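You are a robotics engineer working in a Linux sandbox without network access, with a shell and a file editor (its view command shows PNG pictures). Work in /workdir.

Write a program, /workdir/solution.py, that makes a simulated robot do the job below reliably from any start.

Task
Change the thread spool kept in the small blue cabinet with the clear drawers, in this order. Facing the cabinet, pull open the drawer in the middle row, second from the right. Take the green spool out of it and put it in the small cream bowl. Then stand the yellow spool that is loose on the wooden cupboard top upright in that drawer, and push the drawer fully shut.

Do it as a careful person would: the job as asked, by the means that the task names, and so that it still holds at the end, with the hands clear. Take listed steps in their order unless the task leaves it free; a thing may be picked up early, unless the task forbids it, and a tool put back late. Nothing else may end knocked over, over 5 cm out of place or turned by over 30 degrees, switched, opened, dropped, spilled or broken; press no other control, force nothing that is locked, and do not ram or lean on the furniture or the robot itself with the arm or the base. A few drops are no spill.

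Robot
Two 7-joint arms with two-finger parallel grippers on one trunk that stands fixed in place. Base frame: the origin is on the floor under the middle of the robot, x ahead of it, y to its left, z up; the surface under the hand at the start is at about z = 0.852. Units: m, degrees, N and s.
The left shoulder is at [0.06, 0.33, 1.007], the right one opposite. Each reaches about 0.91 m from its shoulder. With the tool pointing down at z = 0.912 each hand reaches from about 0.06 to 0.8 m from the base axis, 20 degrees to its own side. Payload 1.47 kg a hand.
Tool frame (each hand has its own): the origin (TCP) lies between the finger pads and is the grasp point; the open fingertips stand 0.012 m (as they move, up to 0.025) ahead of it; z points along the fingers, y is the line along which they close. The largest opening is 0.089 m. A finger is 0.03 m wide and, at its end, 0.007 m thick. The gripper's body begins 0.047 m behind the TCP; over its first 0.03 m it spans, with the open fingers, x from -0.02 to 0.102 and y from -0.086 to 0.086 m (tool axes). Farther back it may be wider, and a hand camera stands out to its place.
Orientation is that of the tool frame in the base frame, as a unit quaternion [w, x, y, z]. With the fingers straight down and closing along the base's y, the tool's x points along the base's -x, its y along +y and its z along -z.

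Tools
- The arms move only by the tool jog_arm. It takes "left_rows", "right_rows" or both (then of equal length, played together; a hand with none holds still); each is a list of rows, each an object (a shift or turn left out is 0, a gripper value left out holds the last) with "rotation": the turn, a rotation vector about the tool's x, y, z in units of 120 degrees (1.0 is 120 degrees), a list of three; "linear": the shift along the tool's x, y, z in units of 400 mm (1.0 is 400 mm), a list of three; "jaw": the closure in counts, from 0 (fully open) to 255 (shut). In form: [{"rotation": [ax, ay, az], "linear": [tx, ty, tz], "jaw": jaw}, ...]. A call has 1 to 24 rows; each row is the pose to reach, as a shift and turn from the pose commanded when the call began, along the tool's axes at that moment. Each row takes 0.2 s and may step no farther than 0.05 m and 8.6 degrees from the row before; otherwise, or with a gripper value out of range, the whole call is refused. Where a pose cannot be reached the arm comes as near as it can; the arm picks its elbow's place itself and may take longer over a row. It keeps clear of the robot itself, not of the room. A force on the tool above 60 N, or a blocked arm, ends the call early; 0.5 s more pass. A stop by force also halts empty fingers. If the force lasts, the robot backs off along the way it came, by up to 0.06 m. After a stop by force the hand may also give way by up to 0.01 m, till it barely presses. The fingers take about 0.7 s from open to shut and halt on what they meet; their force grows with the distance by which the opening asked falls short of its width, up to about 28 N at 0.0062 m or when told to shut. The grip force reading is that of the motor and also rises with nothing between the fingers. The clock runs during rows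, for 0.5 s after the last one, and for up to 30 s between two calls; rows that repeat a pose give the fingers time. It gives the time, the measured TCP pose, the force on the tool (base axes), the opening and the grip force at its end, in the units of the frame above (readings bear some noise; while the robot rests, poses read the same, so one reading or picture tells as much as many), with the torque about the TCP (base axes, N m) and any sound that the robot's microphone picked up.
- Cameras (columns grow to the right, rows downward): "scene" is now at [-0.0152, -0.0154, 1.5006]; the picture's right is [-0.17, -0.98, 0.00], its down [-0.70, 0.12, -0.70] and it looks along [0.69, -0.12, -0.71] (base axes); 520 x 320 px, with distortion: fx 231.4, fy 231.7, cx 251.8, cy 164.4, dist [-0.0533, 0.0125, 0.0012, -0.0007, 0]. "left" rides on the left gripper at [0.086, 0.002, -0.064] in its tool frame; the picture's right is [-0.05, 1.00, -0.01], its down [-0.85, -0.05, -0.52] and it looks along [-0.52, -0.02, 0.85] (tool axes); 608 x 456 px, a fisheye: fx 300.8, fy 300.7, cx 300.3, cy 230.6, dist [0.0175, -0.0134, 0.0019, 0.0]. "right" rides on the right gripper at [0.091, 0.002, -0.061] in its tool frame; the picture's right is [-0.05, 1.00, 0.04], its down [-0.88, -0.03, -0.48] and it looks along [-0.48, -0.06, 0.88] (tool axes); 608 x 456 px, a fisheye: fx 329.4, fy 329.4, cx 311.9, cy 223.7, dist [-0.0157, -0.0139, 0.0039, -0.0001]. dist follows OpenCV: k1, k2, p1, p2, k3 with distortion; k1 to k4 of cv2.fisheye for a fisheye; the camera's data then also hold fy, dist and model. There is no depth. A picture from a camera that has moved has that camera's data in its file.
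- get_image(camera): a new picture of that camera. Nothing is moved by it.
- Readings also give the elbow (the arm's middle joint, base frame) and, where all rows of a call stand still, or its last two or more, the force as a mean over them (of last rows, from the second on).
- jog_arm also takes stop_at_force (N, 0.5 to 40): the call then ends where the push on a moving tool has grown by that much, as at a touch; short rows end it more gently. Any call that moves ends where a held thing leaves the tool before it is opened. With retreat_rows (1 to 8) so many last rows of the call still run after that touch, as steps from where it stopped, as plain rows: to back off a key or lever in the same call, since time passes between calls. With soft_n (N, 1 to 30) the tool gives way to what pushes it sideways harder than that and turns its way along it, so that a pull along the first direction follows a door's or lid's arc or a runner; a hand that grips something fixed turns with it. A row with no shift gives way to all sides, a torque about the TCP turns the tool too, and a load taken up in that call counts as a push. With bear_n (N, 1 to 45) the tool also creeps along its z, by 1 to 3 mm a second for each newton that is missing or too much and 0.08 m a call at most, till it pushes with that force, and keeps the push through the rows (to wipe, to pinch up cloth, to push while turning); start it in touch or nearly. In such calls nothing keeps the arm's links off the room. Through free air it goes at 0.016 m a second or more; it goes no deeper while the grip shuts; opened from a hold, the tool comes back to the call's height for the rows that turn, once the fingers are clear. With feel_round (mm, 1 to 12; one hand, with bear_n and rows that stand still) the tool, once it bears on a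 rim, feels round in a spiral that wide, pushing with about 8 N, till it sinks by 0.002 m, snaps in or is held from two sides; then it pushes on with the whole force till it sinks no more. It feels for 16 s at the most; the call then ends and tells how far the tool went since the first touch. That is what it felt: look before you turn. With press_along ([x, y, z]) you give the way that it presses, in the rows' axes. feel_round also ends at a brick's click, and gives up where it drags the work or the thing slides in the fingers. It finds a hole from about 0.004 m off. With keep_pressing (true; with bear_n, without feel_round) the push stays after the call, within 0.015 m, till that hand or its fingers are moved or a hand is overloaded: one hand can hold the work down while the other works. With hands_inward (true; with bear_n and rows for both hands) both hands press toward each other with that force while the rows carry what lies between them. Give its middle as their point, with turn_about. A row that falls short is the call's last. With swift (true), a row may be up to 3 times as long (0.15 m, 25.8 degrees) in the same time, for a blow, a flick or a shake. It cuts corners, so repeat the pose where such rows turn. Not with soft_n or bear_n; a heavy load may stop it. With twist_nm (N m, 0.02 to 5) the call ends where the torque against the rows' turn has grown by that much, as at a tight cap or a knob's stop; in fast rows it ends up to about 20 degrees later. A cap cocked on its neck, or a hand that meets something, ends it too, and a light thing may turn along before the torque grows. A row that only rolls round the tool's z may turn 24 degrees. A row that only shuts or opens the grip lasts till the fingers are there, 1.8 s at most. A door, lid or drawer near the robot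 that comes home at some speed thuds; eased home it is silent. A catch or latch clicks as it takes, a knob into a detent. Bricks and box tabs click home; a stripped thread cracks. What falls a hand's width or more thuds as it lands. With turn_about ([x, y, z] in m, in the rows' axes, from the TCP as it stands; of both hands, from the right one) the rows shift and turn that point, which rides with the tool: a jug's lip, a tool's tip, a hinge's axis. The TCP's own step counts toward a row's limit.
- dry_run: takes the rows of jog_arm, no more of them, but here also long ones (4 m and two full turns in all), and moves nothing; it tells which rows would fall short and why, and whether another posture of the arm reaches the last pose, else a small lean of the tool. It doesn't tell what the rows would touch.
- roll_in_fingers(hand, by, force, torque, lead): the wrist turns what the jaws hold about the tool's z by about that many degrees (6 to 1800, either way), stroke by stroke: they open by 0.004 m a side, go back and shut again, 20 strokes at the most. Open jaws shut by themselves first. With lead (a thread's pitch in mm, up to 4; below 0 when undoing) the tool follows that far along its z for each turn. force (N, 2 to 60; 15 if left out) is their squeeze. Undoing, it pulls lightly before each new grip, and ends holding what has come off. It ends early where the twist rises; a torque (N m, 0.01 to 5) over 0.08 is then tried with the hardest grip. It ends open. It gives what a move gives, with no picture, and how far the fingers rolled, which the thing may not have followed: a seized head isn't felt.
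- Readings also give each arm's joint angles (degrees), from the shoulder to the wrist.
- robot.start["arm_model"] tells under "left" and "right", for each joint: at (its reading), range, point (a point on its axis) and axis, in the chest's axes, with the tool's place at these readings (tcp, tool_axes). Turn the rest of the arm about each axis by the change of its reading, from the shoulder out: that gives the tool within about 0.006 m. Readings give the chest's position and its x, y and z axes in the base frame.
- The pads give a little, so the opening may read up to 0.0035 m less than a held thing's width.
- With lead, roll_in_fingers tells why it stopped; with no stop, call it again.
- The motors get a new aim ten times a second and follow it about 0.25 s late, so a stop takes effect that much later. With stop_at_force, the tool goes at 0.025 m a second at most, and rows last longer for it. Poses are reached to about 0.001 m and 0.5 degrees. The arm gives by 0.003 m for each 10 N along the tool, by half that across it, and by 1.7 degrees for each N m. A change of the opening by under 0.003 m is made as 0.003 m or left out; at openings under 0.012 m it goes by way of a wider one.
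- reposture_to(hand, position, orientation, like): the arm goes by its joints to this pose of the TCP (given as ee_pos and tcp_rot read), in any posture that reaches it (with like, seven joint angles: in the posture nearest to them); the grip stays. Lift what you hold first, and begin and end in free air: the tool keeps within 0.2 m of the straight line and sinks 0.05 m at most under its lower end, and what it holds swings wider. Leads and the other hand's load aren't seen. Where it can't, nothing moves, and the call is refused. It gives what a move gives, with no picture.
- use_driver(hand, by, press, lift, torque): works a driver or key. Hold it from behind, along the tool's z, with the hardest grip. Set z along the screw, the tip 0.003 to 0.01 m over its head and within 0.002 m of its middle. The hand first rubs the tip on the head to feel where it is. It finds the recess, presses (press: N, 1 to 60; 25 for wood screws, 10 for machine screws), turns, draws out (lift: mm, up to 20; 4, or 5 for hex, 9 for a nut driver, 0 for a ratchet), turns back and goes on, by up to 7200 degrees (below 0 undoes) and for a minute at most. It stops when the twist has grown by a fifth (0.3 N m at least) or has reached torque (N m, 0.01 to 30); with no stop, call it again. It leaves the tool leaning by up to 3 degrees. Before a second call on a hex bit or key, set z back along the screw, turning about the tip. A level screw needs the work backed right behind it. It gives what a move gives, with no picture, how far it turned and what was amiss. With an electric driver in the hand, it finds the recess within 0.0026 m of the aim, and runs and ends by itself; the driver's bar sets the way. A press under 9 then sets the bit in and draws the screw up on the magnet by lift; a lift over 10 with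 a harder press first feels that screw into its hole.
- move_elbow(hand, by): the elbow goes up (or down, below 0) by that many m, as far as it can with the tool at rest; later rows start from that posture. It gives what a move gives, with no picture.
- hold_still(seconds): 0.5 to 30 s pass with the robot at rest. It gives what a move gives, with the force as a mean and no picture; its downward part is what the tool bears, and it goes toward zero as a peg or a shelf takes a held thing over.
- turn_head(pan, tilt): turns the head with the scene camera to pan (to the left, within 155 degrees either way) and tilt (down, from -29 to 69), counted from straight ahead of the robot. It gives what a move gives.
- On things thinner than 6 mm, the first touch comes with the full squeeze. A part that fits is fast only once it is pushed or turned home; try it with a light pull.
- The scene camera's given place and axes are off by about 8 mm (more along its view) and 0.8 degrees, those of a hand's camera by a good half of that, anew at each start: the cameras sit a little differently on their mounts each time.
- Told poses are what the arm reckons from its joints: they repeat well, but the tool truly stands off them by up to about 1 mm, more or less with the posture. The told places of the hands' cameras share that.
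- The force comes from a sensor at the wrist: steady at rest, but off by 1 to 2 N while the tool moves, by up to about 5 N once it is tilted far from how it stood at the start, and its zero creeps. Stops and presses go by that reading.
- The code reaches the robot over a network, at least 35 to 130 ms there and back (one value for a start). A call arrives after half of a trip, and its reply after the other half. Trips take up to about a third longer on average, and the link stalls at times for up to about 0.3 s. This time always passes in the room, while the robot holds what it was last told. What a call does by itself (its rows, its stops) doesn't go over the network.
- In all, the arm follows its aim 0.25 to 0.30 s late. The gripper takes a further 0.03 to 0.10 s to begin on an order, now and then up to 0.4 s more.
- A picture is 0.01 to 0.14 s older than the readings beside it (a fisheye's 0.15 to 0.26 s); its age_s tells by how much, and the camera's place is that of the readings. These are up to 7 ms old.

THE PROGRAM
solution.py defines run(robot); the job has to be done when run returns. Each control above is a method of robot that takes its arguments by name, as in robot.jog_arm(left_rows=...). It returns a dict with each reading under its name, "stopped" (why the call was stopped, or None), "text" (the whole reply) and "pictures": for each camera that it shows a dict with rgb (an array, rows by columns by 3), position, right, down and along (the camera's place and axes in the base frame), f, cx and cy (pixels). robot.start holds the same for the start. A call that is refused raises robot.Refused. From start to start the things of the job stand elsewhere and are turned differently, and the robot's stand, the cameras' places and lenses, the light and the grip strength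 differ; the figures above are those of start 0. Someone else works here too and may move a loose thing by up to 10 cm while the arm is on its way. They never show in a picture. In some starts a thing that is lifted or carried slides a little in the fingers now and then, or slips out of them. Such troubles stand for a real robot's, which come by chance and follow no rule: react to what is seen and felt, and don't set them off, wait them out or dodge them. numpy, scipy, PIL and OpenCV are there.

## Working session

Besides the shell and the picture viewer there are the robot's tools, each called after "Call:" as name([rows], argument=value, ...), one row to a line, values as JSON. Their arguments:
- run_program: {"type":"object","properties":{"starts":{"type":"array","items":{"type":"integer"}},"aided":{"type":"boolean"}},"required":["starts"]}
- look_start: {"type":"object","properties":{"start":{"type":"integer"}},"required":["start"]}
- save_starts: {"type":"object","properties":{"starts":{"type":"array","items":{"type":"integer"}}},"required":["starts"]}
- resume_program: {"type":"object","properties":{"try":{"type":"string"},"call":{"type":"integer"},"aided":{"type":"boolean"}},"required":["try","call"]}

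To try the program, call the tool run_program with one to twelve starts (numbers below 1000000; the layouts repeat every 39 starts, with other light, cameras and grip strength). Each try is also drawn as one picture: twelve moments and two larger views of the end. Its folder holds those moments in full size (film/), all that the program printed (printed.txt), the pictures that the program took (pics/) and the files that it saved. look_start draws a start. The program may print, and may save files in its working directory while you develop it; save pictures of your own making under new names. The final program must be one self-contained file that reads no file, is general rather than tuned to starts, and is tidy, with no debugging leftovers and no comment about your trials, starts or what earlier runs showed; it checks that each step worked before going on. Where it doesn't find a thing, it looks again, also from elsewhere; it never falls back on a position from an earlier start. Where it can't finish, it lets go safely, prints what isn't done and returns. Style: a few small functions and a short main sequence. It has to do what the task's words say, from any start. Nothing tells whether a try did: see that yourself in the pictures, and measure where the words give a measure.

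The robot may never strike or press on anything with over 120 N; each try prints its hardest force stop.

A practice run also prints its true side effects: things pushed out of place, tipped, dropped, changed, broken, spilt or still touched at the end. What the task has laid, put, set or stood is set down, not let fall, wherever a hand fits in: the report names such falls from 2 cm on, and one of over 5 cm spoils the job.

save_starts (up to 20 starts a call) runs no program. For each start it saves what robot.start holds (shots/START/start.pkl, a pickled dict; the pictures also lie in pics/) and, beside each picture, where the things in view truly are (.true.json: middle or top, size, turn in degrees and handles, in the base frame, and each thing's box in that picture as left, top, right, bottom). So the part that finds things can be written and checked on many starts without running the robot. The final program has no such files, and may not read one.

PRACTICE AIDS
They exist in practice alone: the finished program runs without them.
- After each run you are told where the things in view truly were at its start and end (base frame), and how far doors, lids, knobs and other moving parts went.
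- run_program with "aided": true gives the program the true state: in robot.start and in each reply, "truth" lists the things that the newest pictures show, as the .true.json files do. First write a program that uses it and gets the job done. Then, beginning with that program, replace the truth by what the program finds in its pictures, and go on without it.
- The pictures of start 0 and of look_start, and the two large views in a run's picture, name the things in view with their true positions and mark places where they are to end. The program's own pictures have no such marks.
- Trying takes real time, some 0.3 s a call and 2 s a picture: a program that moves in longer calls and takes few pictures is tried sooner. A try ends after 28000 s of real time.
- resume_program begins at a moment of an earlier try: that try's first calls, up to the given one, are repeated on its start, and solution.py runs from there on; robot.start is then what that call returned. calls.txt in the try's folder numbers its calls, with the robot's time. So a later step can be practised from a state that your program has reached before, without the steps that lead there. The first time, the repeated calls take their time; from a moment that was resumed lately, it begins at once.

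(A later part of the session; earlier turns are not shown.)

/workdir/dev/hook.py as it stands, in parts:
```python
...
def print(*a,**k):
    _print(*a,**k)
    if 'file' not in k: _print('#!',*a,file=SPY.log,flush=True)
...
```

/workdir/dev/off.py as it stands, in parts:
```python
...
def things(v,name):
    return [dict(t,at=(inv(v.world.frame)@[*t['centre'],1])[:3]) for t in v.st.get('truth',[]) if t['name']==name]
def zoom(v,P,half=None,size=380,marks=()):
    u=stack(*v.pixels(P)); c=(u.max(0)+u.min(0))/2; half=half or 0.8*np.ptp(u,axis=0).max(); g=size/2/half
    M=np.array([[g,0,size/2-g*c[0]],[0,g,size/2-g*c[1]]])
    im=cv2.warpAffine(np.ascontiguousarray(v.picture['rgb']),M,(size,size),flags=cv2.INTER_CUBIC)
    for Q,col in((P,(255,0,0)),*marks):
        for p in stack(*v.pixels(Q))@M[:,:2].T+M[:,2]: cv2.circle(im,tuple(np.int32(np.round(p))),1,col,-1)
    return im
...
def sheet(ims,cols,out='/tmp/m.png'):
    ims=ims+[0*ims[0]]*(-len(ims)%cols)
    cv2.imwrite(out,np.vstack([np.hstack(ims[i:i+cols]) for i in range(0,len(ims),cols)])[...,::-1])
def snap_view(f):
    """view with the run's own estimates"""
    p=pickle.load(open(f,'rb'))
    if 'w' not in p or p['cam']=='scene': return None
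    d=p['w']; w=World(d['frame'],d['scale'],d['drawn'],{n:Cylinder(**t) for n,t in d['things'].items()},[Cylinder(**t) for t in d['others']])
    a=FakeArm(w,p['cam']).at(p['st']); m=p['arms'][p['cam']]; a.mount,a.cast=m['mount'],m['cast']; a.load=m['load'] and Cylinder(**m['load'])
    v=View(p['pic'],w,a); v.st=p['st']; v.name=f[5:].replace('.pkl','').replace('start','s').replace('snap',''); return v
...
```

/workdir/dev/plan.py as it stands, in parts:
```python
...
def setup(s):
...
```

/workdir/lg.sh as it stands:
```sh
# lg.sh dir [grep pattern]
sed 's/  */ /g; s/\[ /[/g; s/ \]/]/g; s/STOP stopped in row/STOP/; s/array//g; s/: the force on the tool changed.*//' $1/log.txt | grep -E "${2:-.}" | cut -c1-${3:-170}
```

```bash
cd /workdir; cat dev/off.py | head -80; cat /tmp/c6.py; sh lg.sh runs/016_start30 'SNAP|see green' 80 | tr '\n' '|'
```

```text
import sys,pickle,time,json,glob; sys.path.insert(0,'/workdir/dev')
from vis0 import true_cab,cab_from,load,save,truth
for _p in '12': exec(compile(open(f'/workdir/dev/p{_p}.py').read(),f'/workdir/dev/p{_p}.py','exec'))
class FakeArm:
    def __init__(s,world,name): s.world=world; s.name=name; s.mount=np.eye(4)
    def at(s,st):
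        q=st[s.name+'_tcp_rot']; T=pose(st[s.name+'_ee_pos']); T[:3,:3]=Rotation.from_quat([*q[1:],q[0]]).as_matrix()
        s.tool=inv(s.world.frame)@T; s.opening=st[s.name+'_opening']; return s
def cab_err(w,x):
    E=inv(pose(x[:3],(np.degrees(x[3]),0,0)))@w.frame
    return np.r_[(moved(E,np.array([[0,0,0.115*w.scale]]))[0]-[0,0,0.115*x[4]])*1000,np.degrees(E[1,0]),(w.scale/x[4]-1)*100]
import re,os
np.set_printoptions(precision=3,suppress=True,linewidth=200)
def true_world(s):
    x=true_cab(s); w=World(); w.frame=pose(x[:3],(np.degrees(x[3]),0,0)); w.scale=x[4]; return w
def run_views(d,cal=True):
    s=int(d.rstrip('/').split('start')[-1]); w=true_world(s)
    arms={n:FakeArm(w,n) for n in('left','right')}; V=[]
    for f in sorted(glob.glob(d+'/snap*.pkl')):
        p=pickle.load(open(f,'rb')); a=arms[p['cam']].at(p['st']) if p['cam'] in arms else None
        v=View(p['pic'],w,a); v.st=p['st']; v.name=f[5:].replace('.pkl','').replace('start','s').replace('snap',''); V.append(v)
    for a in arms.values():
        vs=[v for v in V if v.arm is a and v.opening>0.08][:3]
        if vs and cal: calibrate(a,vs)
        if vs: a.cast=np.nanmedian([[v.reader(t)(drawer_outlines(0.012)[1::2]*w.scale) for t in v.tints] for v in vs],(0,2))
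    for v in V:
        if v.arm: v.hidden[:]=0; v.hide_fingers()
    return s,w,V
def things(v,name):
    return [dict(t,at=(inv(v.world.frame)@[*t['centre'],1])[:3]) for t in v.st.get('truth',[]) if t['name']==name]
def zoom(v,P,half=None,size=380,marks=()):
    u=stack(*v.pixels(P)); c=(u.max(0)+u.min(0))/2; half=half or 0.8*np.ptp(u,axis=0).max(); g=size/2/half
    M=np.array([[g,0,size/2-g*c[0]],[0,g,size/2-g*c[1]]])
    im=cv2.warpAffine(np.ascontiguousarray(v.picture['rgb']),M,(size,size),flags=cv2.INTER_CUBIC)
    for Q,col in((P,(255,0,0)),*marks):
        for p in stack(*v.pixels(Q))@M[:,:2].T+M[:,2]: cv2.circle(im,tuple(np.int32(np.round(p))),1,col,-1)
    return im
def cyl(T,r,h,share=.77):
    a=np.linspace(0,6.283,24,endpoint=False)
    return moved(T,np.vstack([stack(r*np.cos(a),r*np.sin(a),z) for z in(-h/2,h/2)]))
def sheet(ims,cols,out='/tmp/m.png'):
    ims=ims+[0*ims[0]]*(-len(ims)%cols)
    cv2.imwrite(out,np.vstack([np.hstack(ims[i:i+cols]) for i in range(0,len(ims),cols)])[...,::-1])
def snap_view(f):
    """view with the run's own estimates"""
    p=pickle.load(open(f,'rb'))
    if 'w' not in p or p['cam']=='scene': return None
    d=p['w']; w=World(d['frame'],d['scale'],d['drawn'],{n:Cylinder(**t) for n,t in d['things'].items()},[Cylinder(**t) for t in d['others']])
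    a=FakeArm(w,p['cam']).at(p['st']); m=p['arms'][p['cam']]; a.mount,a.cast=m['mount'],m['cast']; a.load=m['load'] and Cylinder(**m['load'])
    v=View(p['pic'],w,a); v.st=p['st']; v.name=f[5:].replace('.pkl','').replace('start','s').replace('snap',''); return v
def spool_cases(pat='runs/0*'):
    """(view,colour) for each single-view spool fit logged"""
    out=[]
    for d in sorted(glob.glob(pat)):
        if not os.path.exists(d+'/log.txt'): continue
        last=None
        for l in open(d+'/log.txt'):
            m=re.search(r'SNAP (\d+) (\w+)',l)
            if m: last='%s/snap%02d_%s.pkl'%(d,int(m[1]),m[2])
            m=re.match(r'# see (green|yellow) 1 ',l)
            if m: out.append((last,m[1]))
    return out
def survey_views(d):
    n=None
    for l in open(d+'/log.txt'):
        m=re.search(r'SNAP (\d+)',l)
        if m: n=int(m[1])
        if l.startswith('# others'): break
    F=sorted(glob.glob(d+'/snap*.pkl')); ref=pickle.load(open(F[n+1],'rb')); w=snap_view(F[n+1]).world; V=[]
    st=pickle.load(open(d+'/start.pkl','rb'))
    for p in [dict(pic=st['pictures'][c],cam=c,st=st) for c in('left','right')]+[pickle.load(open(f,'rb')) for f in F[:n+1]]:
        if p['cam']=='scene': continue
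        a=FakeArm(w,p['cam']).at(p['st']); m=ref['arms'][p['cam']]; a.mount,a.cast=m['mount'],m['cast']
        V.append(View(p['pic'],w,a)); V[-1].st=p['st']
    return w,V
exec(open('/workdir/dev/off.py').read())
np.set_printoptions(precision=0)
E=[]
for f,c in spool_cases(sys.argv[1]):
    v=snap_view(f)
    if not v: continue
    r=see_spool(v.world,[v],c); T=things(v,'thread spool'); q=v.world.q*100
    if not r:
        if q.max()>15: print('none',v.name,c,q)
        continue
    t=min(T,key=lambda t:norm(t['at']-r.place),default=None)
    if not t or norm(t['at']-r.place)>.006 or r.upright!=(t['tilt']<45 or t['tilt']>135): print('bad',v.name,c,q,r.place*1000,t and t['at']*1000); continue
    d=t['at']-v.eye[:3,3]; u=unit(d*[1,1,0]); e=r.place-t['at']; q=np.sort(q)
    E.append([e@u*1000,np.cross(u,e)[2]*1000,1000*(r.radius-t['size'][0]/2),1000*(r.height-t['size'][2]),q[-1],q[-1]-q[-2]])
E=np.array(E); np.set_printoptions(precision=1); print(len(E),E.mean(0),E.std(0),E.min(0),E.max(0),sep='\n')
1 SNAP 0 scene|3 SNAP 1 left|8 SNAP 2 left|10 SNAP 3 right|14 SNAP 4 right|16 SNAP 5 scene|20 SNAP 6 right|23 SNAP 7 right|26 SNAP 8 right|31 SNAP 9 left|34 SNAP 10 left|37 SNAP 11 left|51 SNAP 12 right|55 SNAP 13 left|# see green 1 q [22 17 17 17 22 12 13 12] None None|58 SNAP 14 left|# see green 1 q [33 41 28 39 61 55 54 54] [104.8 29.3 102.2 15.1 43.8] True err |61 SNAP 15 left|# see green 1 q [21 24 33 33 34 19 19 19] [107. 29.3 102.9 14.3 45.2] True err [|75 SNAP 16 left|80 SNAP 17 left|# see green 1 q [22 24 33 33 34 18 18 18] [104.8 28.9 102.9 14.5 45.1] True err |94 SNAP 18 left|99 SNAP 19 left|# see green 1 q [21 24 32 32 35 18 18 17] [105.3 27.4 103.1 14.4 45.6] True err |113 SNAP 20 left|118 SNAP 21 left|# see green 1 q [22 20 29 29 32 18 18 18] [104.6 13.6 103.2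 14.4 45.8] True err |123 SNAP 22 left|# see green 1 q [14 19 25 25 33 17 17 16] [104.1 13.8 103.4 14.6 46.1] True err |132 SNAP 23 left|141 SNAP 24 left|144 SNAP 25 left|# see green 1 q [74 45 51 52 2 3 2 3] [-22.8 245.8 33.1 14.6 45.9] True err [5. |150 SNAP 26 right|155 SNAP 27 right|164 SNAP 28 right|175 SNAP 29 left|186 SNAP 30 left|
```

Call:
run_program(starts=[11,12,13,15,18,19,20,21], aided=true)

```text
start 11: the program ran to its end; ended at 257 s after 171 calls; force stops 0; side effects: none; picture: runs/017_start11/film.png
truly, at the start (base frame, m): middle third trimmings cabinet drawer middle [0.606, 0.166, 0.823], slid to 0.0 (shut 0.0, open 0.116); small bowl middle [0.601, -0.141, 0.757], turned 93.0 degrees; thread spool middle [0.396, -0.294, 0.757], turned 151.0 degrees; button middle [0.552, 0.268, 0.874], turned -85.0 degrees; button middle [0.57, 0.191, 0.874], turned -53.0 degrees; button middle [0.543, 0.362, 0.874], turned -85.0 degrees; top second trimmings cabinet drawer middle [0.598, 0.261, 0.886], slid to 0.0 (shut 0.0, open 0.116); top left trimmings cabinet drawer middle [0.589, 0.355, 0.886], slid to 0.0 (shut 0.0, open 0.116); top third trimmings cabinet drawer middle [0.606, 0.166, 0.886], slid to 0.0 (shut 0.0, open 0.116); button middle [0.587, 0.136, 0.874], turned -78.0 degrees; middle second trimmings cabinet drawer middle [0.598, 0.261, 0.823], slid to 0.0 (shut 0.0, open 0.116); top right trimmings cabinet drawer middle [0.615, 0.072, 0.886], slid to 0.0 (shut 0.0, open 0.116); middle left trimmings cabinet drawer middle [0.589, 0.355, 0.823], slid to 0.0 (shut 0.0, open 0.116); dial middle [0.479, -0.233, 0.781], turned to 0.0 degrees (shut 0.0, open 355.0); water bottle cap middle [0.617, -0.308, 0.906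], turned -85.0 degrees; crayon middle [0.588, 0.379, 0.814], turned 2.0 degrees
truly, at the end (base frame, m): middle third trimmings cabinet drawer middle [0.49, 0.156, 0.823], slid to 0.1161 (shut 0.0, open 0.116); thread spool middle [0.537, 0.172, 0.831], turned 18.0 degrees; small bowl middle [0.601, -0.141, 0.757], turned 93.0 degrees; thread spool middle [0.396, -0.294, 0.757], turned 151.0 degrees; middle third trimmings cabinet drawer inside top [0.492, 0.156, 0.81], turned -85.0 degrees; button middle [0.543, 0.362, 0.874], turned -85.0 degrees
truly, parts that move: middle third trimmings cabinet drawer slides from 0 (shut) to 116 (open) mm: 0 at the start, 0 to 116.1 on the way, 116.1 at the end; top second trimmings cabinet drawer slides from 0 (shut) to 116 (open) mm: 0 at the start, 0 to 0 on the way, 0 at the end; top left trimmings cabinet drawer slides from 0 (shut) to 116 (open) mm: 0 at the start, 0 to 0 on the way, 0 at the end; top third trimmings cabinet drawer slides from 0 (shut) to 116 (open) mm: 0 at the start, 0 to 0 on the way, 0 at the end; middle second trimmings cabinet drawer slides from 0 (shut) to 116 (open) mm: 0 at the start, 0 to 0 on the way, 0 at the end; top right trimmings cabinet drawer slides from 0 (shut) to 116 (open) mm: 0 at the start, 0 to 0 on the way, 0 at the end; middle left trimmings cabinet drawer slides from 0 (shut) to 116 (open) mm: 0 at the start, 0 to 0 on the way, 0 at the end; dial turns from 0 (shut) to 355 (open) degrees: 0 at the start, 0 to 0 on the way, 0 at the end
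Trying again: no arm has room to get there
Trying again: no arm has room to get there
Trying again: no arm has room to get there
Trying again: no arm has room to get there
Trying again: no arm has room to get there
Trying again: no arm has room to get there
Trying again: no arm has room to get there
Trying again: no arm has room to get there
Trying again: no arm has room to get there
Trying again: no arm has room to get there
Not done: put the green spool in the bowl; stand the yellow spool in the drawer; shut the drawer
cpu 22 calls 171

start 12: the program ran to its end; ended at 152 s after 119 calls; force stops 0; side effects: none; picture: runs/017_start12/film.png
truly, at the start (base frame, m): middle third trimmings cabinet drawer middle [0.773, 0.065, 0.838], slid to 0.0 (shut 0.0, open 0.117); small bowl middle [0.602, -0.04, 0.77], turned -91.0 degrees; thread spool middle [0.663, -0.157, 0.769], turned 178.0 degrees; middle third trimmings cabinet drawer inside top [0.775, 0.065, 0.824], turned -95.0 degrees; dial middle [0.591, -0.151, 0.795], turned to 0.0 degrees (shut 0.0, open 355.0); button middle [0.737, 0.175, 0.889], turned 85.0 degrees; button middle [0.745, 0.27, 0.889], turned -95.0 degrees; drying timer middle [0.591, -0.151, 0.766], turned -95.0 degrees; button middle [0.762, 0.181, 0.889], turned -97.0 degrees; button middle [0.744, 0.094, 0.889], turned -77.0 degrees; button middle [0.782, 0.256, 0.889], turned -55.0 degrees; top left trimmings cabinet drawer middle [0.789, 0.255, 0.901], slid to 0.0 (shut 0.0, open 0.117); top second trimmings cabinet drawer middle [0.781, 0.16, 0.901], slid to 0.0 (shut 0.0, open 0.117); water bottle cap middle [0.701, -0.407, 0.932], turned -95.0 degrees; middle left trimmings cabinet drawer middle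 [0.789, 0.255, 0.838], slid to 0.0 (shut 0.0, open 0.117); crayon middle [0.789, 0.231, 0.828], turned -2.0 degrees
truly, at the end (base frame, m): middle third trimmings cabinet drawer middle [0.657, 0.075, 0.838], slid to 0.1169 (shut 0.0, open 0.117); thread spool middle [0.696, 0.059, 0.843], turned -132.0 degrees; small bowl middle [0.602, -0.04, 0.77], turned -91.0 degrees; thread spool middle [0.663, -0.157, 0.769], turned 178.0 degrees; middle third trimmings cabinet drawer inside top [0.659, 0.075, 0.824], turned -95.0 degrees
truly, parts that move: middle third trimmings cabinet drawer slides from 0 (shut) to 117 (open) mm: 0 at the start, 0 to 116.9 on the way, 116.9 at the end; dial turns from 0 (shut) to 355 (open) degrees: 0 at the start, 0 to 0 on the way, 0 at the end; top left trimmings cabinet drawer slides from 0 (shut) to 117 (open) mm: 0 at the start, 0 to 0 on the way, 0 at the end; top second trimmings cabinet drawer slides from 0 (shut) to 117 (open) mm: 0 at the start, 0 to 0 on the way, 0 at the end; middle left trimmings cabinet drawer slides from 0 (shut) to 117 (open) mm: 0 at the start, 0 to 0 on the way, 0 at the end; top right trimmings cabinet drawer slides from 0 (shut) to 117 (open) mm: 0 at the start, 0 to 0 on the way, 0 at the end; middle right trimmings cabinet drawer slides from 0 (shut) to 117 (open) mm: 0 at the start, 0 to 0 on the way, 0 at the end; spotlight switch rocker turns from -7 (shut) to 7 (open) degrees: 7 at the start, 7 to 7 on the way, 7 at the end
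Trying again: no arm has room to get there
Trying again: no arm has room to get there
Trying again: no arm has room to get there
Trying again: no arm has room to get there
Trying again: no arm has room to get there
Trying again: no arm has room to get there
Trying again: no arm has room to get there
Trying again: no arm has room to get there
Trying again: no arm has room to get there
Trying again: no arm has room to get there
Not done: put the green spool in the bowl; stand the yellow spool in the drawer; shut the drawer
cpu 22 calls 119

start 13: the program ran to its end; ended at 205 s after 123 calls; force stops 0; side effects: none; picture: runs/017_start13/film.png
truly, at the start (base frame, m): middle third trimmings cabinet drawer middle [0.698, 0.052, 0.94], slid to 0.0256 (shut 0.0, open 0.131); thread spool middle [0.66, 0.033, 0.946], turned 107.0 degrees; small bowl middle [0.461, 0.011, 0.868], turned 141.0 degrees; thread spool middle [0.647, -0.379, 0.863], turned -4.0 degrees; middle third trimmings cabinet drawer inside top [0.7, 0.052, 0.924], turned -95.0 degrees; button middle [0.705, 0.13, 0.997], turned -62.0 degrees; button middle [0.707, 0.085, 0.997], turned -81.0 degrees; button middle [0.693, 0.28, 0.997], turned -95.0 degrees; top second trimmings cabinet drawer middle [0.733, 0.156, 1.01], slid to 0.0 (shut 0.0, open 0.131); top third trimmings cabinet drawer middle [0.724, 0.05, 1.01], slid to 0.0 (shut 0.0, open 0.131); button middle [0.73, 0.184, 0.997], turned -91.0 degrees; button middle [0.741, 0.136, 0.997], turned -19.0 degrees; crayon middle [0.722, 0.133, 0.928], turned -17.0 degrees; button middle [0.712, -0.027, 0.997], turned -55.0 degrees; button middle [0.696, -0.063, 0.997], turned -78.0 degrees; button middle [0.748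, 0.065, 0.997], turned 103.0 degrees
truly, at the end (base frame, m): middle third trimmings cabinet drawer middle [0.724, 0.05, 0.94], slid to -0.0 (shut 0.0, open 0.131); thread spool middle [0.463, 0.01, 0.871], turned 91.0 degrees; small bowl middle [0.461, 0.011, 0.868], turned 141.0 degrees; thread spool middle [0.704, 0.052, 0.946], turned 35.0 degrees; water bottle cap middle [0.64, -0.479, 1.046], turned -95.0 degrees; dial middle [0.498, -0.426, 0.892], turned to 0.0 degrees (shut 0.0, open 355.0); drying timer middle [0.498, -0.426, 0.86], turned -95.0 degrees
truly, parts that move: middle third trimmings cabinet drawer slides from 0 (shut) to 131 (open) mm: 25.6 at the start, -0 to 130.9 on the way, -0 at the end; top second trimmings cabinet drawer slides from 0 (shut) to 131 (open) mm: 0 at the start, 0 to 0 on the way, 0 at the end; top third trimmings cabinet drawer slides from 0 (shut) to 131 (open) mm: 0 at the start, 0 to 0 on the way, 0 at the end; top left trimmings cabinet drawer slides from 0 (shut) to 131 (open) mm: 0 at the start, 0 to 0 on the way, 0 at the end; middle second trimmings cabinet drawer slides from 0 (shut) to 131 (open) mm: 0 at the start, 0 to 0 on the way, 0 at the end; middle left trimmings cabinet drawer slides from 0 (shut) to 131 (open) mm: 0 at the start, 0 to 0 on the way, 0 at the end; dial turns from 0 (shut) to 355 (open) degrees: 0 at the start, 0 to 0 on the way, 0 at the end; top right trimmings cabinet drawer slides from 0 (shut) to 131 (open) mm: 0 at the start, 0 to 0 on the way, 0 at the end
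The spool is changed and the drawer is shut.
cpu 18 calls 123

start 15: the program ran to its end; ended at 233 s after 145 calls; force stops 0; side effects: none; picture: runs/017_start15/film.png
truly, at the start (base frame, m): middle third trimmings cabinet drawer middle [0.722, 0.096, 0.859], slid to 0.0 (shut 0.0, open 0.121); thread spool middle [0.682, 0.1, 0.866], turned 27.0 degrees; small bowl middle [0.617, -0.113, 0.789], turned -18.0 degrees; thread spool middle [0.492, -0.422, 0.79], turned 94.0 degrees; button middle [0.682, 0.21, 0.912], turned -94.0 degrees; button middle [0.695, 0.12, 0.912], turned -9.0 degrees; dial middle [0.522, -0.326, 0.815], turned to 0.0 degrees (shut 0.0, open 355.0); button middle [0.692, 0.093, 0.912], turned -125.0 degrees; button middle [0.689, 0.309, 0.912], turned -94.0 degrees; top second trimmings cabinet drawer middle [0.728, 0.195, 0.924], slid to 0.0 (shut 0.0, open 0.121); button middle [0.721, 0.17, 0.912], turned -5.0 degrees; top third trimmings cabinet drawer middle [0.722, 0.096, 0.924], slid to 0.0 (shut 0.0, open 0.121); drying timer middle [0.522, -0.326, 0.785], turned -94.0 degrees; button middle [0.727, 0.295, 0.912], turned 126.0 degrees; top left trimmings cabinet drawer middle [0.735, 0.294, 0.924], slid to 0.0 (shut 0.0, open 0.121); water bottle cap middle [0.654, -0.395, 0.965], turned -94.0 degrees
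truly, at the end (base frame, m): middle third trimmings cabinet drawer middle [0.722, 0.096, 0.859], slid to -0.0 (shut 0.0, open 0.121); thread spool middle [0.614, -0.114, 0.796], turned 18.0 degrees; small bowl middle [0.617, -0.113, 0.789], turned -18.0 degrees; thread spool middle [0.699, 0.098, 0.866], turned 141.0 degrees; water bottle cap middle [0.654, -0.395, 0.965], turned -94.0 degrees
truly, parts that move: middle third trimmings cabinet drawer slides from 0 (shut) to 121 (open) mm: 0 at the start, 0 to 121.3 on the way, -0 at the end; dial turns from 0 (shut) to 355 (open) degrees: 0 at the start, 0 to 0 on the way, 0 at the end; top second trimmings cabinet drawer slides from 0 (shut) to 121 (open) mm: 0 at the start, 0 to 0 on the way, 0 at the end; top third trimmings cabinet drawer slides from 0 (shut) to 121 (open) mm: 0 at the start, 0 to 0 on the way, 0 at the end; top left trimmings cabinet drawer slides from 0 (shut) to 121 (open) mm: 0 at the start, 0 to 0 on the way, 0 at the end; top right trimmings cabinet drawer slides from 0 (shut) to 121 (open) mm: 0 at the start, 0 to 0 on the way, 0 at the end; middle right trimmings cabinet drawer slides from 0 (shut) to 121 (open) mm: 0 at the start, 0 to 0 on the way, 0 at the end; bottom right trimmings cabinet drawer slides from 0 (shut) to 121 (open) mm: 0 at the start, 0 to 0 on the way, 0 at the end
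Trying again: the yellow spool is no longer where it was
The spool is changed and the drawer is shut.
cpu 24 calls 145

start 18: the program ran to its end; ended at 150 s after 110 calls; force stops 0; side effects: none; picture: runs/017_start18/film.png
truly, at the start (base frame, m): middle third trimmings cabinet drawer middle [0.641, 0.156, 0.85], slid to 0.0 (shut 0.0, open 0.119); small bowl middle [0.449, 0.269, 0.781], turned 36.0 degrees; thread spool middle [0.389, -0.047, 0.783], turned 163.0 degrees; button middle [0.601, 0.078, 0.902], turned 69.0 degrees; top right trimmings cabinet drawer middle [0.637, 0.059, 0.914], slid to 0.0 (shut 0.0, open 0.119); button middle [0.623, 0.087, 0.902], turned 118.0 degrees; dial middle [0.467, -0.013, 0.806], turned to 0.0 degrees (shut 0.0, open 355.0); middle right trimmings cabinet drawer middle [0.637, 0.059, 0.85], slid to 0.0 (shut 0.0, open 0.119); drying timer middle [0.467, -0.013, 0.777], turned -92.0 degrees; top third trimmings cabinet drawer middle [0.641, 0.156, 0.914], slid to 0.0 (shut 0.0, open 0.119); button middle [0.604, 0.187, 0.902], turned -83.0 degrees; button middle [0.614, 0.225, 0.902], turned -104.0 degrees; button middle [0.602, 0.364, 0.902], turned -92.0 degrees; top second trimmings cabinet drawer middle [0.644, 0.253, 0.914], slid to 0.0 (shut 0.0, open 0.119); bottom right trimmings cabinet drawer middle [0.637, 0.059, 0.786], slid to 0.0 (shut 0.0, open 0.119); button middle [0.638, 0.252, 0.902], turned -48.0 degrees
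truly, at the end (base frame, m): middle third trimmings cabinet drawer middle [0.522, 0.161, 0.85], slid to 0.1189 (shut 0.0, open 0.119); thread spool middle [0.572, 0.147, 0.858], turned 109.0 degrees; small bowl middle [0.449, 0.269, 0.781], turned 36.0 degrees; thread spool middle [0.389, -0.047, 0.783], turned 163.0 degrees; middle third trimmings cabinet drawer inside top [0.523, 0.161, 0.836], turned -92.0 degrees; water bottle cap middle [0.589, -0.328, 0.939], turned -92.0 degrees; spotlight switch rocker middle [0.723, -0.467, 1.136], turned to 7.0 degrees (shut -7.0, open 7.0)
truly, parts that move: middle third trimmings cabinet drawer slides from 0 (shut) to 119 (open) mm: 0 at the start, 0 to 119 on the way, 118.9 at the end; top right trimmings cabinet drawer slides from 0 (shut) to 119 (open) mm: 0 at the start, 0 to 0 on the way, 0 at the end; dial turns from 0 (shut) to 355 (open) degrees: 0 at the start, 0 to 0 on the way, 0 at the end; middle right trimmings cabinet drawer slides from 0 (shut) to 119 (open) mm: 0 at the start, 0 to 0 on the way, 0 at the end; top third trimmings cabinet drawer slides from 0 (shut) to 119 (open) mm: 0 at the start, 0 to 0 on the way, 0 at the end; top second trimmings cabinet drawer slides from 0 (shut) to 119 (open) mm: 0 at the start, 0 to 0 on the way, 0 at the end; bottom right trimmings cabinet drawer slides from 0 (shut) to 119 (open) mm: 0 at the start, 0 to 0 on the way, 0 at the end; bottom third trimmings cabinet drawer slides from 0 (shut) to 119 (open) mm: 0 at the start, 0 to 0 on the way, 0 at the end
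Trying again: no arm has room to get there
Trying again: no arm has room to get there
Trying again: no arm has room to get there
Trying again: no arm has room to get there
Trying again: no arm has room to get there
Trying again: no arm has room to get there
Trying again: no arm has room to get there
Trying again: no arm has room to get there
Trying again: no arm has room to get there
Trying again: no arm has room to get there
Not done: put the green spool in the bowl; stand the yellow spool in the drawer; shut the drawer
cpu 22 calls 110

start 19: the program ran to its end; ended at 299 s after 182 calls; force stops 0; side effects: none; picture: runs/017_start19/film.png
truly, at the start (base frame, m): middle third trimmings cabinet drawer middle [0.653, 0.156, 0.925], slid to 0.0256 (shut 0.0, open 0.13); thread spool middle [0.652, 0.167, 0.932], turned -16.0 degrees; small bowl middle [0.397, 0.122, 0.853], turned -108.0 degrees; thread spool middle [0.592, -0.08, 0.851], turned 47.0 degrees; middle third trimmings cabinet drawer inside top [0.655, 0.156, 0.91], turned -92.0 degrees; dial middle [0.488, -0.043, 0.877], turned to 0.0 degrees (shut 0.0, open 355.0); drying timer middle [0.488, -0.043, 0.846], turned -92.0 degrees; button middle [0.634, 0.031, 0.982], turned 108.0 degrees; button middle [0.672, 0.031, 0.982], turned 173.0 degrees; top right trimmings cabinet drawer middle [0.674, 0.049, 0.995], slid to 0.0 (shut 0.0, open 0.13); button middle [0.637, 0.04, 0.912], turned -39.0 degrees; button middle [0.633, 0.275, 0.982], turned -92.0 degrees; water bottle cap middle [0.62, -0.372, 1.028], turned -92.0 degrees; button middle [0.654, 0.138, 0.982], turned -60.0 degrees; middle right trimmings cabinet drawer middle [0.674, 0.049, 0.925], slid to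 0.0 (shut 0.0, open 0.13); button middle [0.655, 0.296, 0.982], turned -23.0 degrees
truly, at the end (base frame, m): middle third trimmings cabinet drawer middle [0.678, 0.155, 0.925], slid to -0.0 (shut 0.0, open 0.13); thread spool middle [0.398, 0.122, 0.858], turned -26.0 degrees; small bowl middle [0.398, 0.122, 0.853], turned -108.0 degrees; thread spool middle [0.654, 0.157, 0.932], turned -55.0 degrees; water bottle cap middle [0.62, -0.372, 1.028], turned -92.0 degrees; button middle [0.633, 0.275, 0.982], turned -92.0 degrees; button middle [0.638, 0.381, 0.982], turned -92.0 degrees; button middle [0.655, 0.296, 0.982], turned -23.0 degrees
truly, parts that move: middle third trimmings cabinet drawer slides from 0 (shut) to 130 (open) mm: 25.6 at the start, -0 to 129.6 on the way, -0 at the end; dial turns from 0 (shut) to 355 (open) degrees: 0 at the start, 0 to 0 on the way, 0 at the end; top right trimmings cabinet drawer slides from 0 (shut) to 130 (open) mm: 0 at the start, 0 to 0 on the way, 0 at the end; middle right trimmings cabinet drawer slides from 0 (shut) to 130 (open) mm: 0 at the start, 0 to 0 on the way, 0 at the end; spotlight switch rocker turns from -7 (shut) to 7 (open) degrees: 7 at the start, 7 to 7 on the way, 7 at the end; top third trimmings cabinet drawer slides from 0 (shut) to 130 (open) mm: 0 at the start, 0 to 0 on the way, 0 at the end; top second trimmings cabinet drawer slides from 0 (shut) to 130 (open) mm: 0 at the start, 0 to 0 on the way, 0 at the end; top left trimmings cabinet drawer slides from 0 (shut) to 130 (open) mm: 0 at the start, 0 to 0 on the way, 0 at the end
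Trying again: the yellow spool did not come along
Trying again: the yellow spool did not come along
Trying again: the yellow spool did not come along
The spool is changed and the drawer is shut.
cpu 30 calls 182

start 20: the program ran to its end; ended at 257 s after 162 calls; force stops 0; side effects: none; picture: runs/017_start20/film.png
truly, at the start (base frame, m): middle third trimmings cabinet drawer middle [0.657, 0.133, 0.923], slid to 0.0 (shut 0.0, open 0.128); small bowl middle [0.427, 0.198, 0.85], turned 176.0 degrees; thread spool middle [0.371, 0.057, 0.848], turned 173.0 degrees; button middle [0.634, 0.009, 0.979], turned -62.0 degrees; top right trimmings cabinet drawer middle [0.647, 0.029, 0.992], slid to 0.0 (shut 0.0, open 0.128); button middle [0.637, 0.138, 0.979], turned -117.0 degrees; button middle [0.622, 0.059, 0.91], turned -100.0 degrees; top third trimmings cabinet drawer middle [0.657, 0.133, 0.992], slid to 0.0 (shut 0.0, open 0.128); middle right trimmings cabinet drawer middle [0.647, 0.029, 0.923], slid to 0.0 (shut 0.0, open 0.128); button middle [0.678, 0.144, 0.979], turned -98.0 degrees; dial middle [0.485, -0.212, 0.876], turned to 0.0 degrees (shut 0.0, open 355.0); bottom right trimmings cabinet drawer middle [0.647, 0.029, 0.853], slid to 0.0 (shut 0.0, open 0.128); button middle [0.628, 0.359, 0.979], turned -95.0 degrees; button middle [0.642, 0.243, 0.979], turned -74.0 degrees; drying timer middle [0.485, -0.212, 0.844], turned -95.0 degrees; thread spool middle [0.629, 0.142, 0.86], turned -95.0 degrees
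truly, at the end (base frame, m): middle third trimmings cabinet drawer middle [0.657, 0.133, 0.923], slid to -0.0 (shut 0.0, open 0.128); thread spool middle [0.426, 0.198, 0.855], turned 165.0 degrees; small bowl middle [0.427, 0.198, 0.85], turned 176.0 degrees; thread spool middle [0.632, 0.136, 0.929], turned -158.0 degrees; water bottle cap middle [0.573, -0.385, 1.034], turned -95.0 degrees; button middle [0.628, 0.359, 0.979], turned -95.0 degrees; water bottle middle [0.573, -0.385, 0.933], turned -95.0 degrees; button middle [0.642, 0.243, 0.979], turned -74.0 degrees; dial middle [0.485, -0.212, 0.876], turned to 0.0 degrees (shut 0.0, open 355.0); spotlight switch rocker middle [0.708, -0.543, 1.231], turned to 7.0 degrees (shut -7.0, open 7.0); top left trimmings cabinet drawer middle [0.677, 0.342, 0.992], slid to 0.0 (shut 0.0, open 0.128); top second trimmings cabinet drawer middle [0.667, 0.238, 0.992], slid to 0.0 (shut 0.0, open 0.128)
truly, parts that move: middle third trimmings cabinet drawer slides from 0 (shut) to 128 (open) mm: 0 at the start, 0 to 128.4 on the way, -0 at the end; top right trimmings cabinet drawer slides from 0 (shut) to 128 (open) mm: 0 at the start, 0 to 0 on the way, 0 at the end; top third trimmings cabinet drawer slides from 0 (shut) to 128 (open) mm: 0 at the start, 0 to 0 on the way, 0 at the end; middle right trimmings cabinet drawer slides from 0 (shut) to 128 (open) mm: 0 at the start, 0 to 0 on the way, 0 at the end; dial turns from 0 (shut) to 355 (open) degrees: 0 at the start, 0 to 0 on the way, 0 at the end; bottom right trimmings cabinet drawer slides from 0 (shut) to 128 (open) mm: 0 at the start, 0 to 0 on the way, 0 at the end; top second trimmings cabinet drawer slides from 0 (shut) to 128 (open) mm: 0 at the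 start, 0 to 0 on the way, 0 at the end; bottom third trimmings cabinet drawer slides from 0 (shut) to 128 (open) mm: 0 at the start, 0 to 0 on the way, 0 at the end
Trying again: the yellow spool is no longer where it was
The spool is changed and the drawer is shut.
cpu 26 calls 162

start 21: the program ran to its end; ended at 210 s after 127 calls; force stops 0; side effects: none; picture: runs/017_start21/film.png
truly, at the start (base frame, m): middle third trimmings cabinet drawer middle [0.705, 0.094, 0.934], slid to 0.0261 (shut 0.0, open 0.131); thread spool middle [0.719, 0.094, 0.943], turned -89.0 degrees; small bowl middle [0.517, -0.19, 0.859], turned -76.0 degrees; thread spool middle [0.655, -0.273, 0.86], turned 136.0 degrees; middle third trimmings cabinet drawer inside top [0.707, 0.094, 0.919], turned -94.0 degrees; button middle [0.681, 0.108, 0.992], turned -94.0 degrees; button middle [0.695, 0.236, 0.992], turned -90.0 degrees; button middle [0.677, -0.02, 0.992], turned 47.0 degrees; button middle [0.725, 0.119, 0.992], turned -48.0 degrees; top third trimmings cabinet drawer middle [0.731, 0.092, 1.005], slid to 0.0 (shut 0.0, open 0.131); top second trimmings cabinet drawer middle [0.738, 0.199, 1.005], slid to 0.0 (shut 0.0, open 0.131); button middle [0.73, 0.066, 0.992], turned 12.0 degrees; button middle [0.695, 0.323, 0.992], turned -94.0 degrees; button middle [0.723, 0.012, 0.992], turned -83.0 degrees; dial middle [0.511, -0.471, 0.886], turned to 0.0 degrees (shut 0.0, open 355.0); water bottle cap middle [0.66, -0.44, 1.035], turned -94.0 degrees
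truly, at the end (base frame, m): middle third trimmings cabinet drawer middle [0.731, 0.092, 0.934], slid to -0.0 (shut 0.0, open 0.131); thread spool middle [0.513, -0.19, 0.867], turned -107.0 degrees; small bowl middle [0.517, -0.19, 0.859], turned -76.0 degrees; thread spool middle [0.708, 0.094, 0.943], turned 162.0 degrees; water bottle cap middle [0.66, -0.44, 1.035], turned -94.0 degrees; dial middle [0.511, -0.471, 0.886], turned to 0.0 degrees (shut 0.0, open 355.0)
truly, parts that move: middle third trimmings cabinet drawer slides from 0 (shut) to 131 (open) mm: 26.1 at the start, -0 to 131.5 on the way, -0 at the end; top third trimmings cabinet drawer slides from 0 (shut) to 131 (open) mm: 0 at the start, 0 to 0 on the way, 0 at the end; top second trimmings cabinet drawer slides from 0 (shut) to 131 (open) mm: 0 at the start, 0 to 0 on the way, 0 at the end; dial turns from 0 (shut) to 355 (open) degrees: 0 at the start, 0 to 0 on the way, 0 at the end; top left trimmings cabinet drawer slides from 0 (shut) to 131 (open) mm: 0 at the start, 0 to 0 on the way, 0 at the end; middle left trimmings cabinet drawer slides from 0 (shut) to 131 (open) mm: 0 at the start, 0 to 0 on the way, 0 at the end; top right trimmings cabinet drawer slides from 0 (shut) to 131 (open) mm: 0 at the start, 0 to 0 on the way, 0 at the end; spotlight switch rocker turns from -7 (shut) to 7 (open) degrees: 7 at the start, 7 to 7 on the way, 7 at the end
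The spool is changed and the drawer is shut.
cpu 20 calls 127
```

```bash
cd /workdir; for s in 11 12 18; do echo == $s; sh lg.sh runs/017_start$s '^# (see green|cab|others|see bowl)' 130 | sed -n 3,8p; done; cat dev/plan.py; cat /tmp/t4.py
```

```text
== 11
# cab 1.23 0.877 err [0.6 1. -1.2]
# see bowl 9 q 258 [-35.3 304.8 20.4 54.8 40.8] True err [2.2 0.5 -0.9 0.8 -0.2] 0
# others [-41.4 477. 40. 240.] [92.2 386.7 40. 70.]
# see bowl 1 q 280 [-35.1 305.5 21. 53.8 41.9] True err [2.4 1.2 -0.4 -0.2 0.9] 0
# see green 1 q [3 4 2 2 83 57 75 76] [-2.1 -12.2 94.6 14.3 42.4] True err [-0.3 1. -0.7 0.3 0.4] 0
# see green 1 q [1 3 1 1 82 46 67 66] [-1.8 -12.4 95.4 14.4 43.9] True err [-0. 0.8 0. 0.4 1.9] 0
== 12
# cab 1.06 0.88 err [0.4 1.6 0.9]
# see bowl 9 q 257 [92.9 118.7 19.2 55.3 38.4] True err [1.5 0.6 0.6 0.3 -1.6] 0
# others [-47.2 481.6 40. 240.] [92. 230.4 40. 70.]
# see bowl 1 q 286 [95.2 119. 20.9 53.5 41.9] True err [3.7 0.9 2.3 -1.5 1.9] 0
# see green 1 q [3 3 4 4 84 57 68 68] [7.1 12.1 93.8 13.9 40.2] True err [0.7 0.8 2.1 0.4 1.2] 0
# see green 1 q [2 2 2 2 85 44 62 61] [5.7 11.9 94.1 14.2 40.8] True err [-0.6 0.6 2.5 0.7 1.8] 0
== 18
# cab 1.17 0.892 err [1.7 -0.1 0.8]
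# see bowl 9 q 259 [123.7 -103.1 19.5 60.5 39.] True err [-0.3 1.8 1.5 -0. -2.] 0
# others [-48.2 490.9 40. 240.] [92.6 177.3 40. 80.] [223.9 497.4 40. 125.]
# see bowl 1 q 283 [129. -104. 21.7 58.4 43.4] True err [4.9 0.8 3.7 -2.1 2.4] 0
# see green 1 q [3 4 3 4 81 56 71 71] [-5.1 12.4 96.2 15. 43.] True err [-0.9 0.7 1.1 0.5 -1.] 0
# see green 1 q [1 2 2 4 73 44 54 54] [-4.5 11.7 96.7 14.7 44.] True err [-0.4 0.1 1.7 0.2 0.] 0
exec(open('/workdir/dev/off.py').read())
for _p in '345': exec(compile(open(f'/workdir/dev/p{_p}.py').read(),f'/workdir/dev/p{_p}.py','exec'))
class Stub:
    def __init__(s,n): s.start=pickle.load(open(f'/workdir/shots/{n}/start.pkl','rb'))
def setup(s):
    w,arms=wake(Stub(s)); t=true_world(s); w.frame,w.scale=t.frame,t.scale; k=w.scale; T=truth(s)
    for a in arms: a.state[a.name+'_joint angles']=REST
    now=[t for t in T if t['name']=='middle third trimmings cabinet drawer'][0]['now']; w.drawn=TRAVEL*k
    w.others=[Cylinder(pose((-0.04*k,0.54*k,0)),.04,.235)]
    for t in T:
        if 'centre' not in t: continue
        p=(inv(w.frame)@[*t['centre'],1])[:3]
        if t['name']=='drying timer': w.others.append(Cylinder(pose(p),.04,.08))
        if t['name']=='small bowl': w.things['bowl']=Cylinder(pose(p),t['size'][0]/2,t['size'][2])
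        if t['name']=='thread spool':
            if p[2]>.05 and abs(p[1])<.05 and p[2]<.13: w.things['green']=Cylinder(pose(p+[w.drawn-now,0,0]),t['size'][0]/2,t['size'][2])
            elif p[2]<.05 and (p[0]>0 or p[1]>.169*k): w.things['yellow']=Cylinder(pose(p),t['size'][0]/2,t['size'][2])
    return w,arms,now
def say(way):
    if not way: return 'NONE'
    e=way.poses[2]; a=Rotation.from_matrix(e[:3,:3]).as_euler('ZYX',degrees=True)
    return '%s y%d p%d %s gap%.1f m%.1f'%(way.arm.name[0],round(a[0]),round(a[1]),'up' if norm((way.poses[1]-e)[:2,3])<1e-4 else 'ax',way.gap*1000,way.mark)
exec(open('/workdir/dev/plan.py').read())
for s in map(int,sys.argv[1:]):
    w,arms,now=setup(s); o=[s]; t0=time.time()
    for c in('green','yellow'):
        if c not in w.things: o+=['| no',c]; continue
        sp=w.things[c]
        for i in (0,1):
            spot=spots_for(w,c)[i]; way=way_to_take(w,arms,c,spot)
            if way: break
        o+=['|',c[0],'RELAY'*i,say(way)]
        w.things.pop(c)
        if way:
            h=inv(sp.pose)@way.poses[2]; tip=(h@[0,0,fingertip(2*sp.radius),1])
            o+=['d%.0f'%((sp.height/2-tip[2])*1000),'>',say(ways_to_put(w,way.arm,sp,h[None],spot)[0])]
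    print(*o,'%.0fs'%(time.time()-t0),flush=True)
```

```bash
cd /workdir; sh lg.sh runs/017_start19 '^#|jog' 175 | sed 's/ q\[[-0-9 ]*\]//' | awk '/see yellow 1/{p=1} p' | head -44
```

```text
# see yellow 1 q [75 38 43 43 0 0 0 0] [-2.9 237.8 22.1 14.2 44.2] True err [0.2 -0.2 1.1 -0.3 -0.8] 0
# way ('left', ([30, 10]), 'gap 12.0 mark -12.0')
84 119.7 jog l j116 [17.9 233.7 144.] [0 15] F [0.2 0.5 -0.5] op 48.8 
86 125.6 jog l 10 [-2.8 237.8 103.] [30 10] F [-0. 0.4 0.] op 48.8 
# see yellow 1 q [77 41 43 43 0 0 0 0] [-3.1 238. 22.1 14.5 44.3] True err [0.1 -0. 1.1 -0. -0.7] 0
89 130.2 jog l 5 [-3.6 238.5 43.2] [30 10] F [0.1 0.1 -0.1] op 48.8 
90 131.4 jog l j255 [-3.5 238.5 43.5] [30 10] F [-0. 0.4 -0.4] op 28.8 load [0.4 -0.5 -1.6] tilt 0 
91 133.8 jog l [-2.6 238.3 102.8] [30 10] F [-0. 0.1 -0.4] op 28.8 load [-0.4 0.7 -1.9] tilt 0 
92 135.0 jog l [8.8 238.4 137.3] [30 10] F [-0. 0.3 -0.3] op 0.0 load [136.9 78.3 -103.4] tilt 90 STOP 4 (left hand): the held thing left the tool; th
94 137.8 jog l [27. 238.2 199.5] [30 10] F [-0.3 -0.2 -0.5] op 0.0 
#! Trying again: the yellow spool did not come along
# see yellow 1 q [16 8 8 8 0 0 0 0] None None
# see yellow 1 q [43 86 86 71 0 0 0 0] [145.6 315.6 14.4 14.4 44.2] False err [0.1 -1.1 1.4 -0.1 -0.8] 90
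# see yellow 1 q [48 84 84 77 0 0 0 0] [149.8 318.1 14.6 14.6 44.1] False err [4.3 1.4 1.5 0.1 -0.9] 90
# way ('right', ([-152, -60]), 'gap 7.2 mark -15.8')
105 151.1 jog r j114 [195.8 313.6 173.1] [0 15] F [-0.1 0.1 -0.1] op 48.8 
108 161.6 jog r 10 [179.6 334.6 91.1] [-152 -60] F [-0.1 -0.7 0.2] op 48.8 
# see yellow 1 q [52 86 86 68 0 0 0 0] [146.4 317.3 14.5 14.5 44.8] False err [0.9 0.6 1.5 0. -0.2] 90
111 166.1 jog r 5 [180.4 334.5 32.3] [-153 -60] F [-0.3 -0.9 0.4] op 48.8 
112 167.2 jog r j255 [180.3 334.6 32.3] [-153 -60] F [-0.2 -0.3 0.5] op 0.0 load [-46.8 -25.1 -1.9] tilt 90 STOP 1 (right hand): the held thing l
114 169.9 jog r [179.6 334.1 91.9] [-152 -60] F [-0.2 -0.7 0.2] op 0.0 
115 172.7 jog r [210.3 334.2 199.1] [-153 -60] F [-0.3 -0.4 0.2] op 0.0 
#! Trying again: the yellow spool did not come along
# see yellow 1 q [39 67 67 85 0 0 0 0] [98.4 286.3 14.4 14.4 44.6] False err [2.6 -0.2 1.4 -0.1 -0.4] 90
# see yellow 1 q [34 73 73 86 0 0 0 0] [98.7 285.8 14.5 14.5 44.3] False err [2.9 -0.6 1.5 0. -0.7] 90
# way ('right', ([133, 20]), 'gap 4.2 mark -14.6')
126 191.0 jog r j114 [253.9 500.1 430.8] [-19 19] F [-0.1 -0. -0.2] op 49.2 
131 205.6 jog r 10 [87.3 299.1 92.] [133 20] F [0.1 0.3 -0.4] op 49.2 
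# see yellow 1 q [51 86 64 86 0 0 0 0] [94.4 288.9 14.2 14.2 45.] False err [-1.4 2.5 1.2 -0.3 0.] 90
134 210.3 jog r 5 [85.3 298.8 32.] [133 20] F [0.2 0.2 -0.3] op 49.2 
135 211.4 jog r j255 [85.3 298.9 32.] [133 20] F [0.1 0.2 -0.4] op 29.1 load [-1.8 0.7 -1.5] tilt 90 
136 213.2 jog r [86.4 298.8 92.4] [133 20] F [-0.1 -0. -0.6] op 29.1 load [-0.9 0.9 -1.9] tilt 90 
137 214.7 jog r [101.2 299. 146.9] [133 20] F [-0.1 0.4 -0.4] op 0.0 load [50.5 -25.3 -105.4] tilt 18 STOP 6 (right hand): the held thing left the tool;
139 217.3 jog r [117. 299.4 199.7] [133 20] F [-0. 0.3 -0.6] op 0.0 
#! Trying again: the yellow spool did not come along
# see yellow 1 q [35 18 16 30 0 0 0 0] [171.5 256.6 21. 13.1 42.] True err [0.3 -0.2 -0. -1.4 -3.] 0
# see yellow 1 q [73 37 37 41 0 0 0 0] [171.2 256.6 22. 14.2 43.9] True err [-0. -0.2 0.9 -0.3 -1.1] 0
# way ('left', ([0, 10]), 'gap 12.0 mark -11.9')
149 236.9 jog l j116 [190.3 252.9 145.1] [0 15] F [-0.4 0.8 -0.4] op 48.8 
151 242.7 jog l 10 [170.9 256.2 102.] [0 10] F [-0. 0.3 -0.1] op 48.8 
# see yellow 1 q [75 37 37 37 0 0 0 0] [171.4 256.3 22.2 14. 44.4] True err [0.2 -0.4 1.2 -0.5 -0.6] 0
154 247.3 jog l 5 [171.6 256.3 42.5] [0 10] F [-0.1 0.6 -0.3] op 48.8 
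155 248.8 jog l j255 [171.6 256.3 42.8] [0 10] F [0.2 0.6 -0.4] op 28.4 load [-0.3 0.5 -1.1] tilt 0 
156 250.4 jog l [171.7 256.3 103.2] [0 10] F [0.2 0.7 -0.6] op 28.4 load [-0.4 0.5 -1.5] tilt 0 
```

```bash
cd /workdir; cat > /tmp/g1.py <<'E'
exec(open('/workdir/dev/plan.py').read())
o=[];no=[]
for s in range(39):
    w,arms,now=setup(s)
    if 'green' in w.things: p=w.things['green'].place/w.scale*1000; o.append((int(p[0]),int(p[1]),s))
    else: no.append(s)
print(sorted(o)); print(no)
E
python3 /tmp/g1.py; for s in 20 4 8 9 10 16 17 26 2 0 6 14 33; do d=$(ls -d runs/*_start$s | tail -1); echo -n "$s: "; sh lg.sh $d 'see green' | head -1 | sed 's/.*\] \[/[/; s/err.*//' | cut -c1-80; done
```

```text
[(24, 27, 35), (25, 31, 32), (32, 27, 17), (37, -8, 25), (38, -1, 16), (39, 0, 21), (42, -9, 3), (50, -15, 27), (50, -2, 14), (54, -11, 19), (54, 8, 0), (58, -3, 34), (66, -29, 28), (81, 29, 10), (90, 22, 13), (96, 0, 15), (98, -15, 22), (104, 8, 8), (104, 17, 7), (106, -28, 26), (110, -24, 38), (111, 30, 30), (113, -30, 29)]
[1, 2, 4, 5, 6, 9, 11, 12, 18, 20, 23, 24, 31, 33, 36, 37]
20: [28. -30.3 102.3 15. 43.] True 
4: [26. -8.6 107.8 16.4 47.1] True 
8: # see green 1 q [25 14] None None
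9: [17.3 4.5 106.5 16. 46.] True 
10: [82.7 29.4 106.4 13.8 44.6] True 
16: [37.3 -1.7 104.5 14.5 42.7] True 
17: [28.4 24.4 95.4 13.8 42.8] True 
26: [105.6 -28.8 108.1 14.8 46.7] True 
2: [31.6 13. 107.5 14.9 45.8] True 
0: [50.3 8.5 102.7 14.3 38.1] True 
6: [18.7 -19.7 100.6 14.4 43.7] True 
14: [43.4 -3.1 103. 13.4 43.7] True 
33: [30.1 -9.6 94. 13.6 39.5] True 
```

```bash
cd /workdir; cat > /tmp/v1.py <<'E'
exec(open('/workdir/dev/off.py').read())
ims=[]
for f in ['runs/017_start18/snap14_left.pkl','runs/017_start12/snap14_left.pkl','runs/016_start30/snap13_left.pkl','runs/016_start30/snap15_left.pkl','runs/016_start30/snap22_left.pkl','runs/016_start30/snap14_left.pkl']:
    f=glob.glob(f.rsplit('_',1)[0]+'*')[0]
    v=snap_view(f); t=max(things(v,'thread spool'),key=lambda t:t['at'][2])
    ims.append(zoom(v,t['at'][None]+[[0,0,0.0]],half=70 if len(ims)>1 else 110,size=330))
sheet(ims,3)
E
python3 /tmp/v1.py
```

```text
(no output)
```

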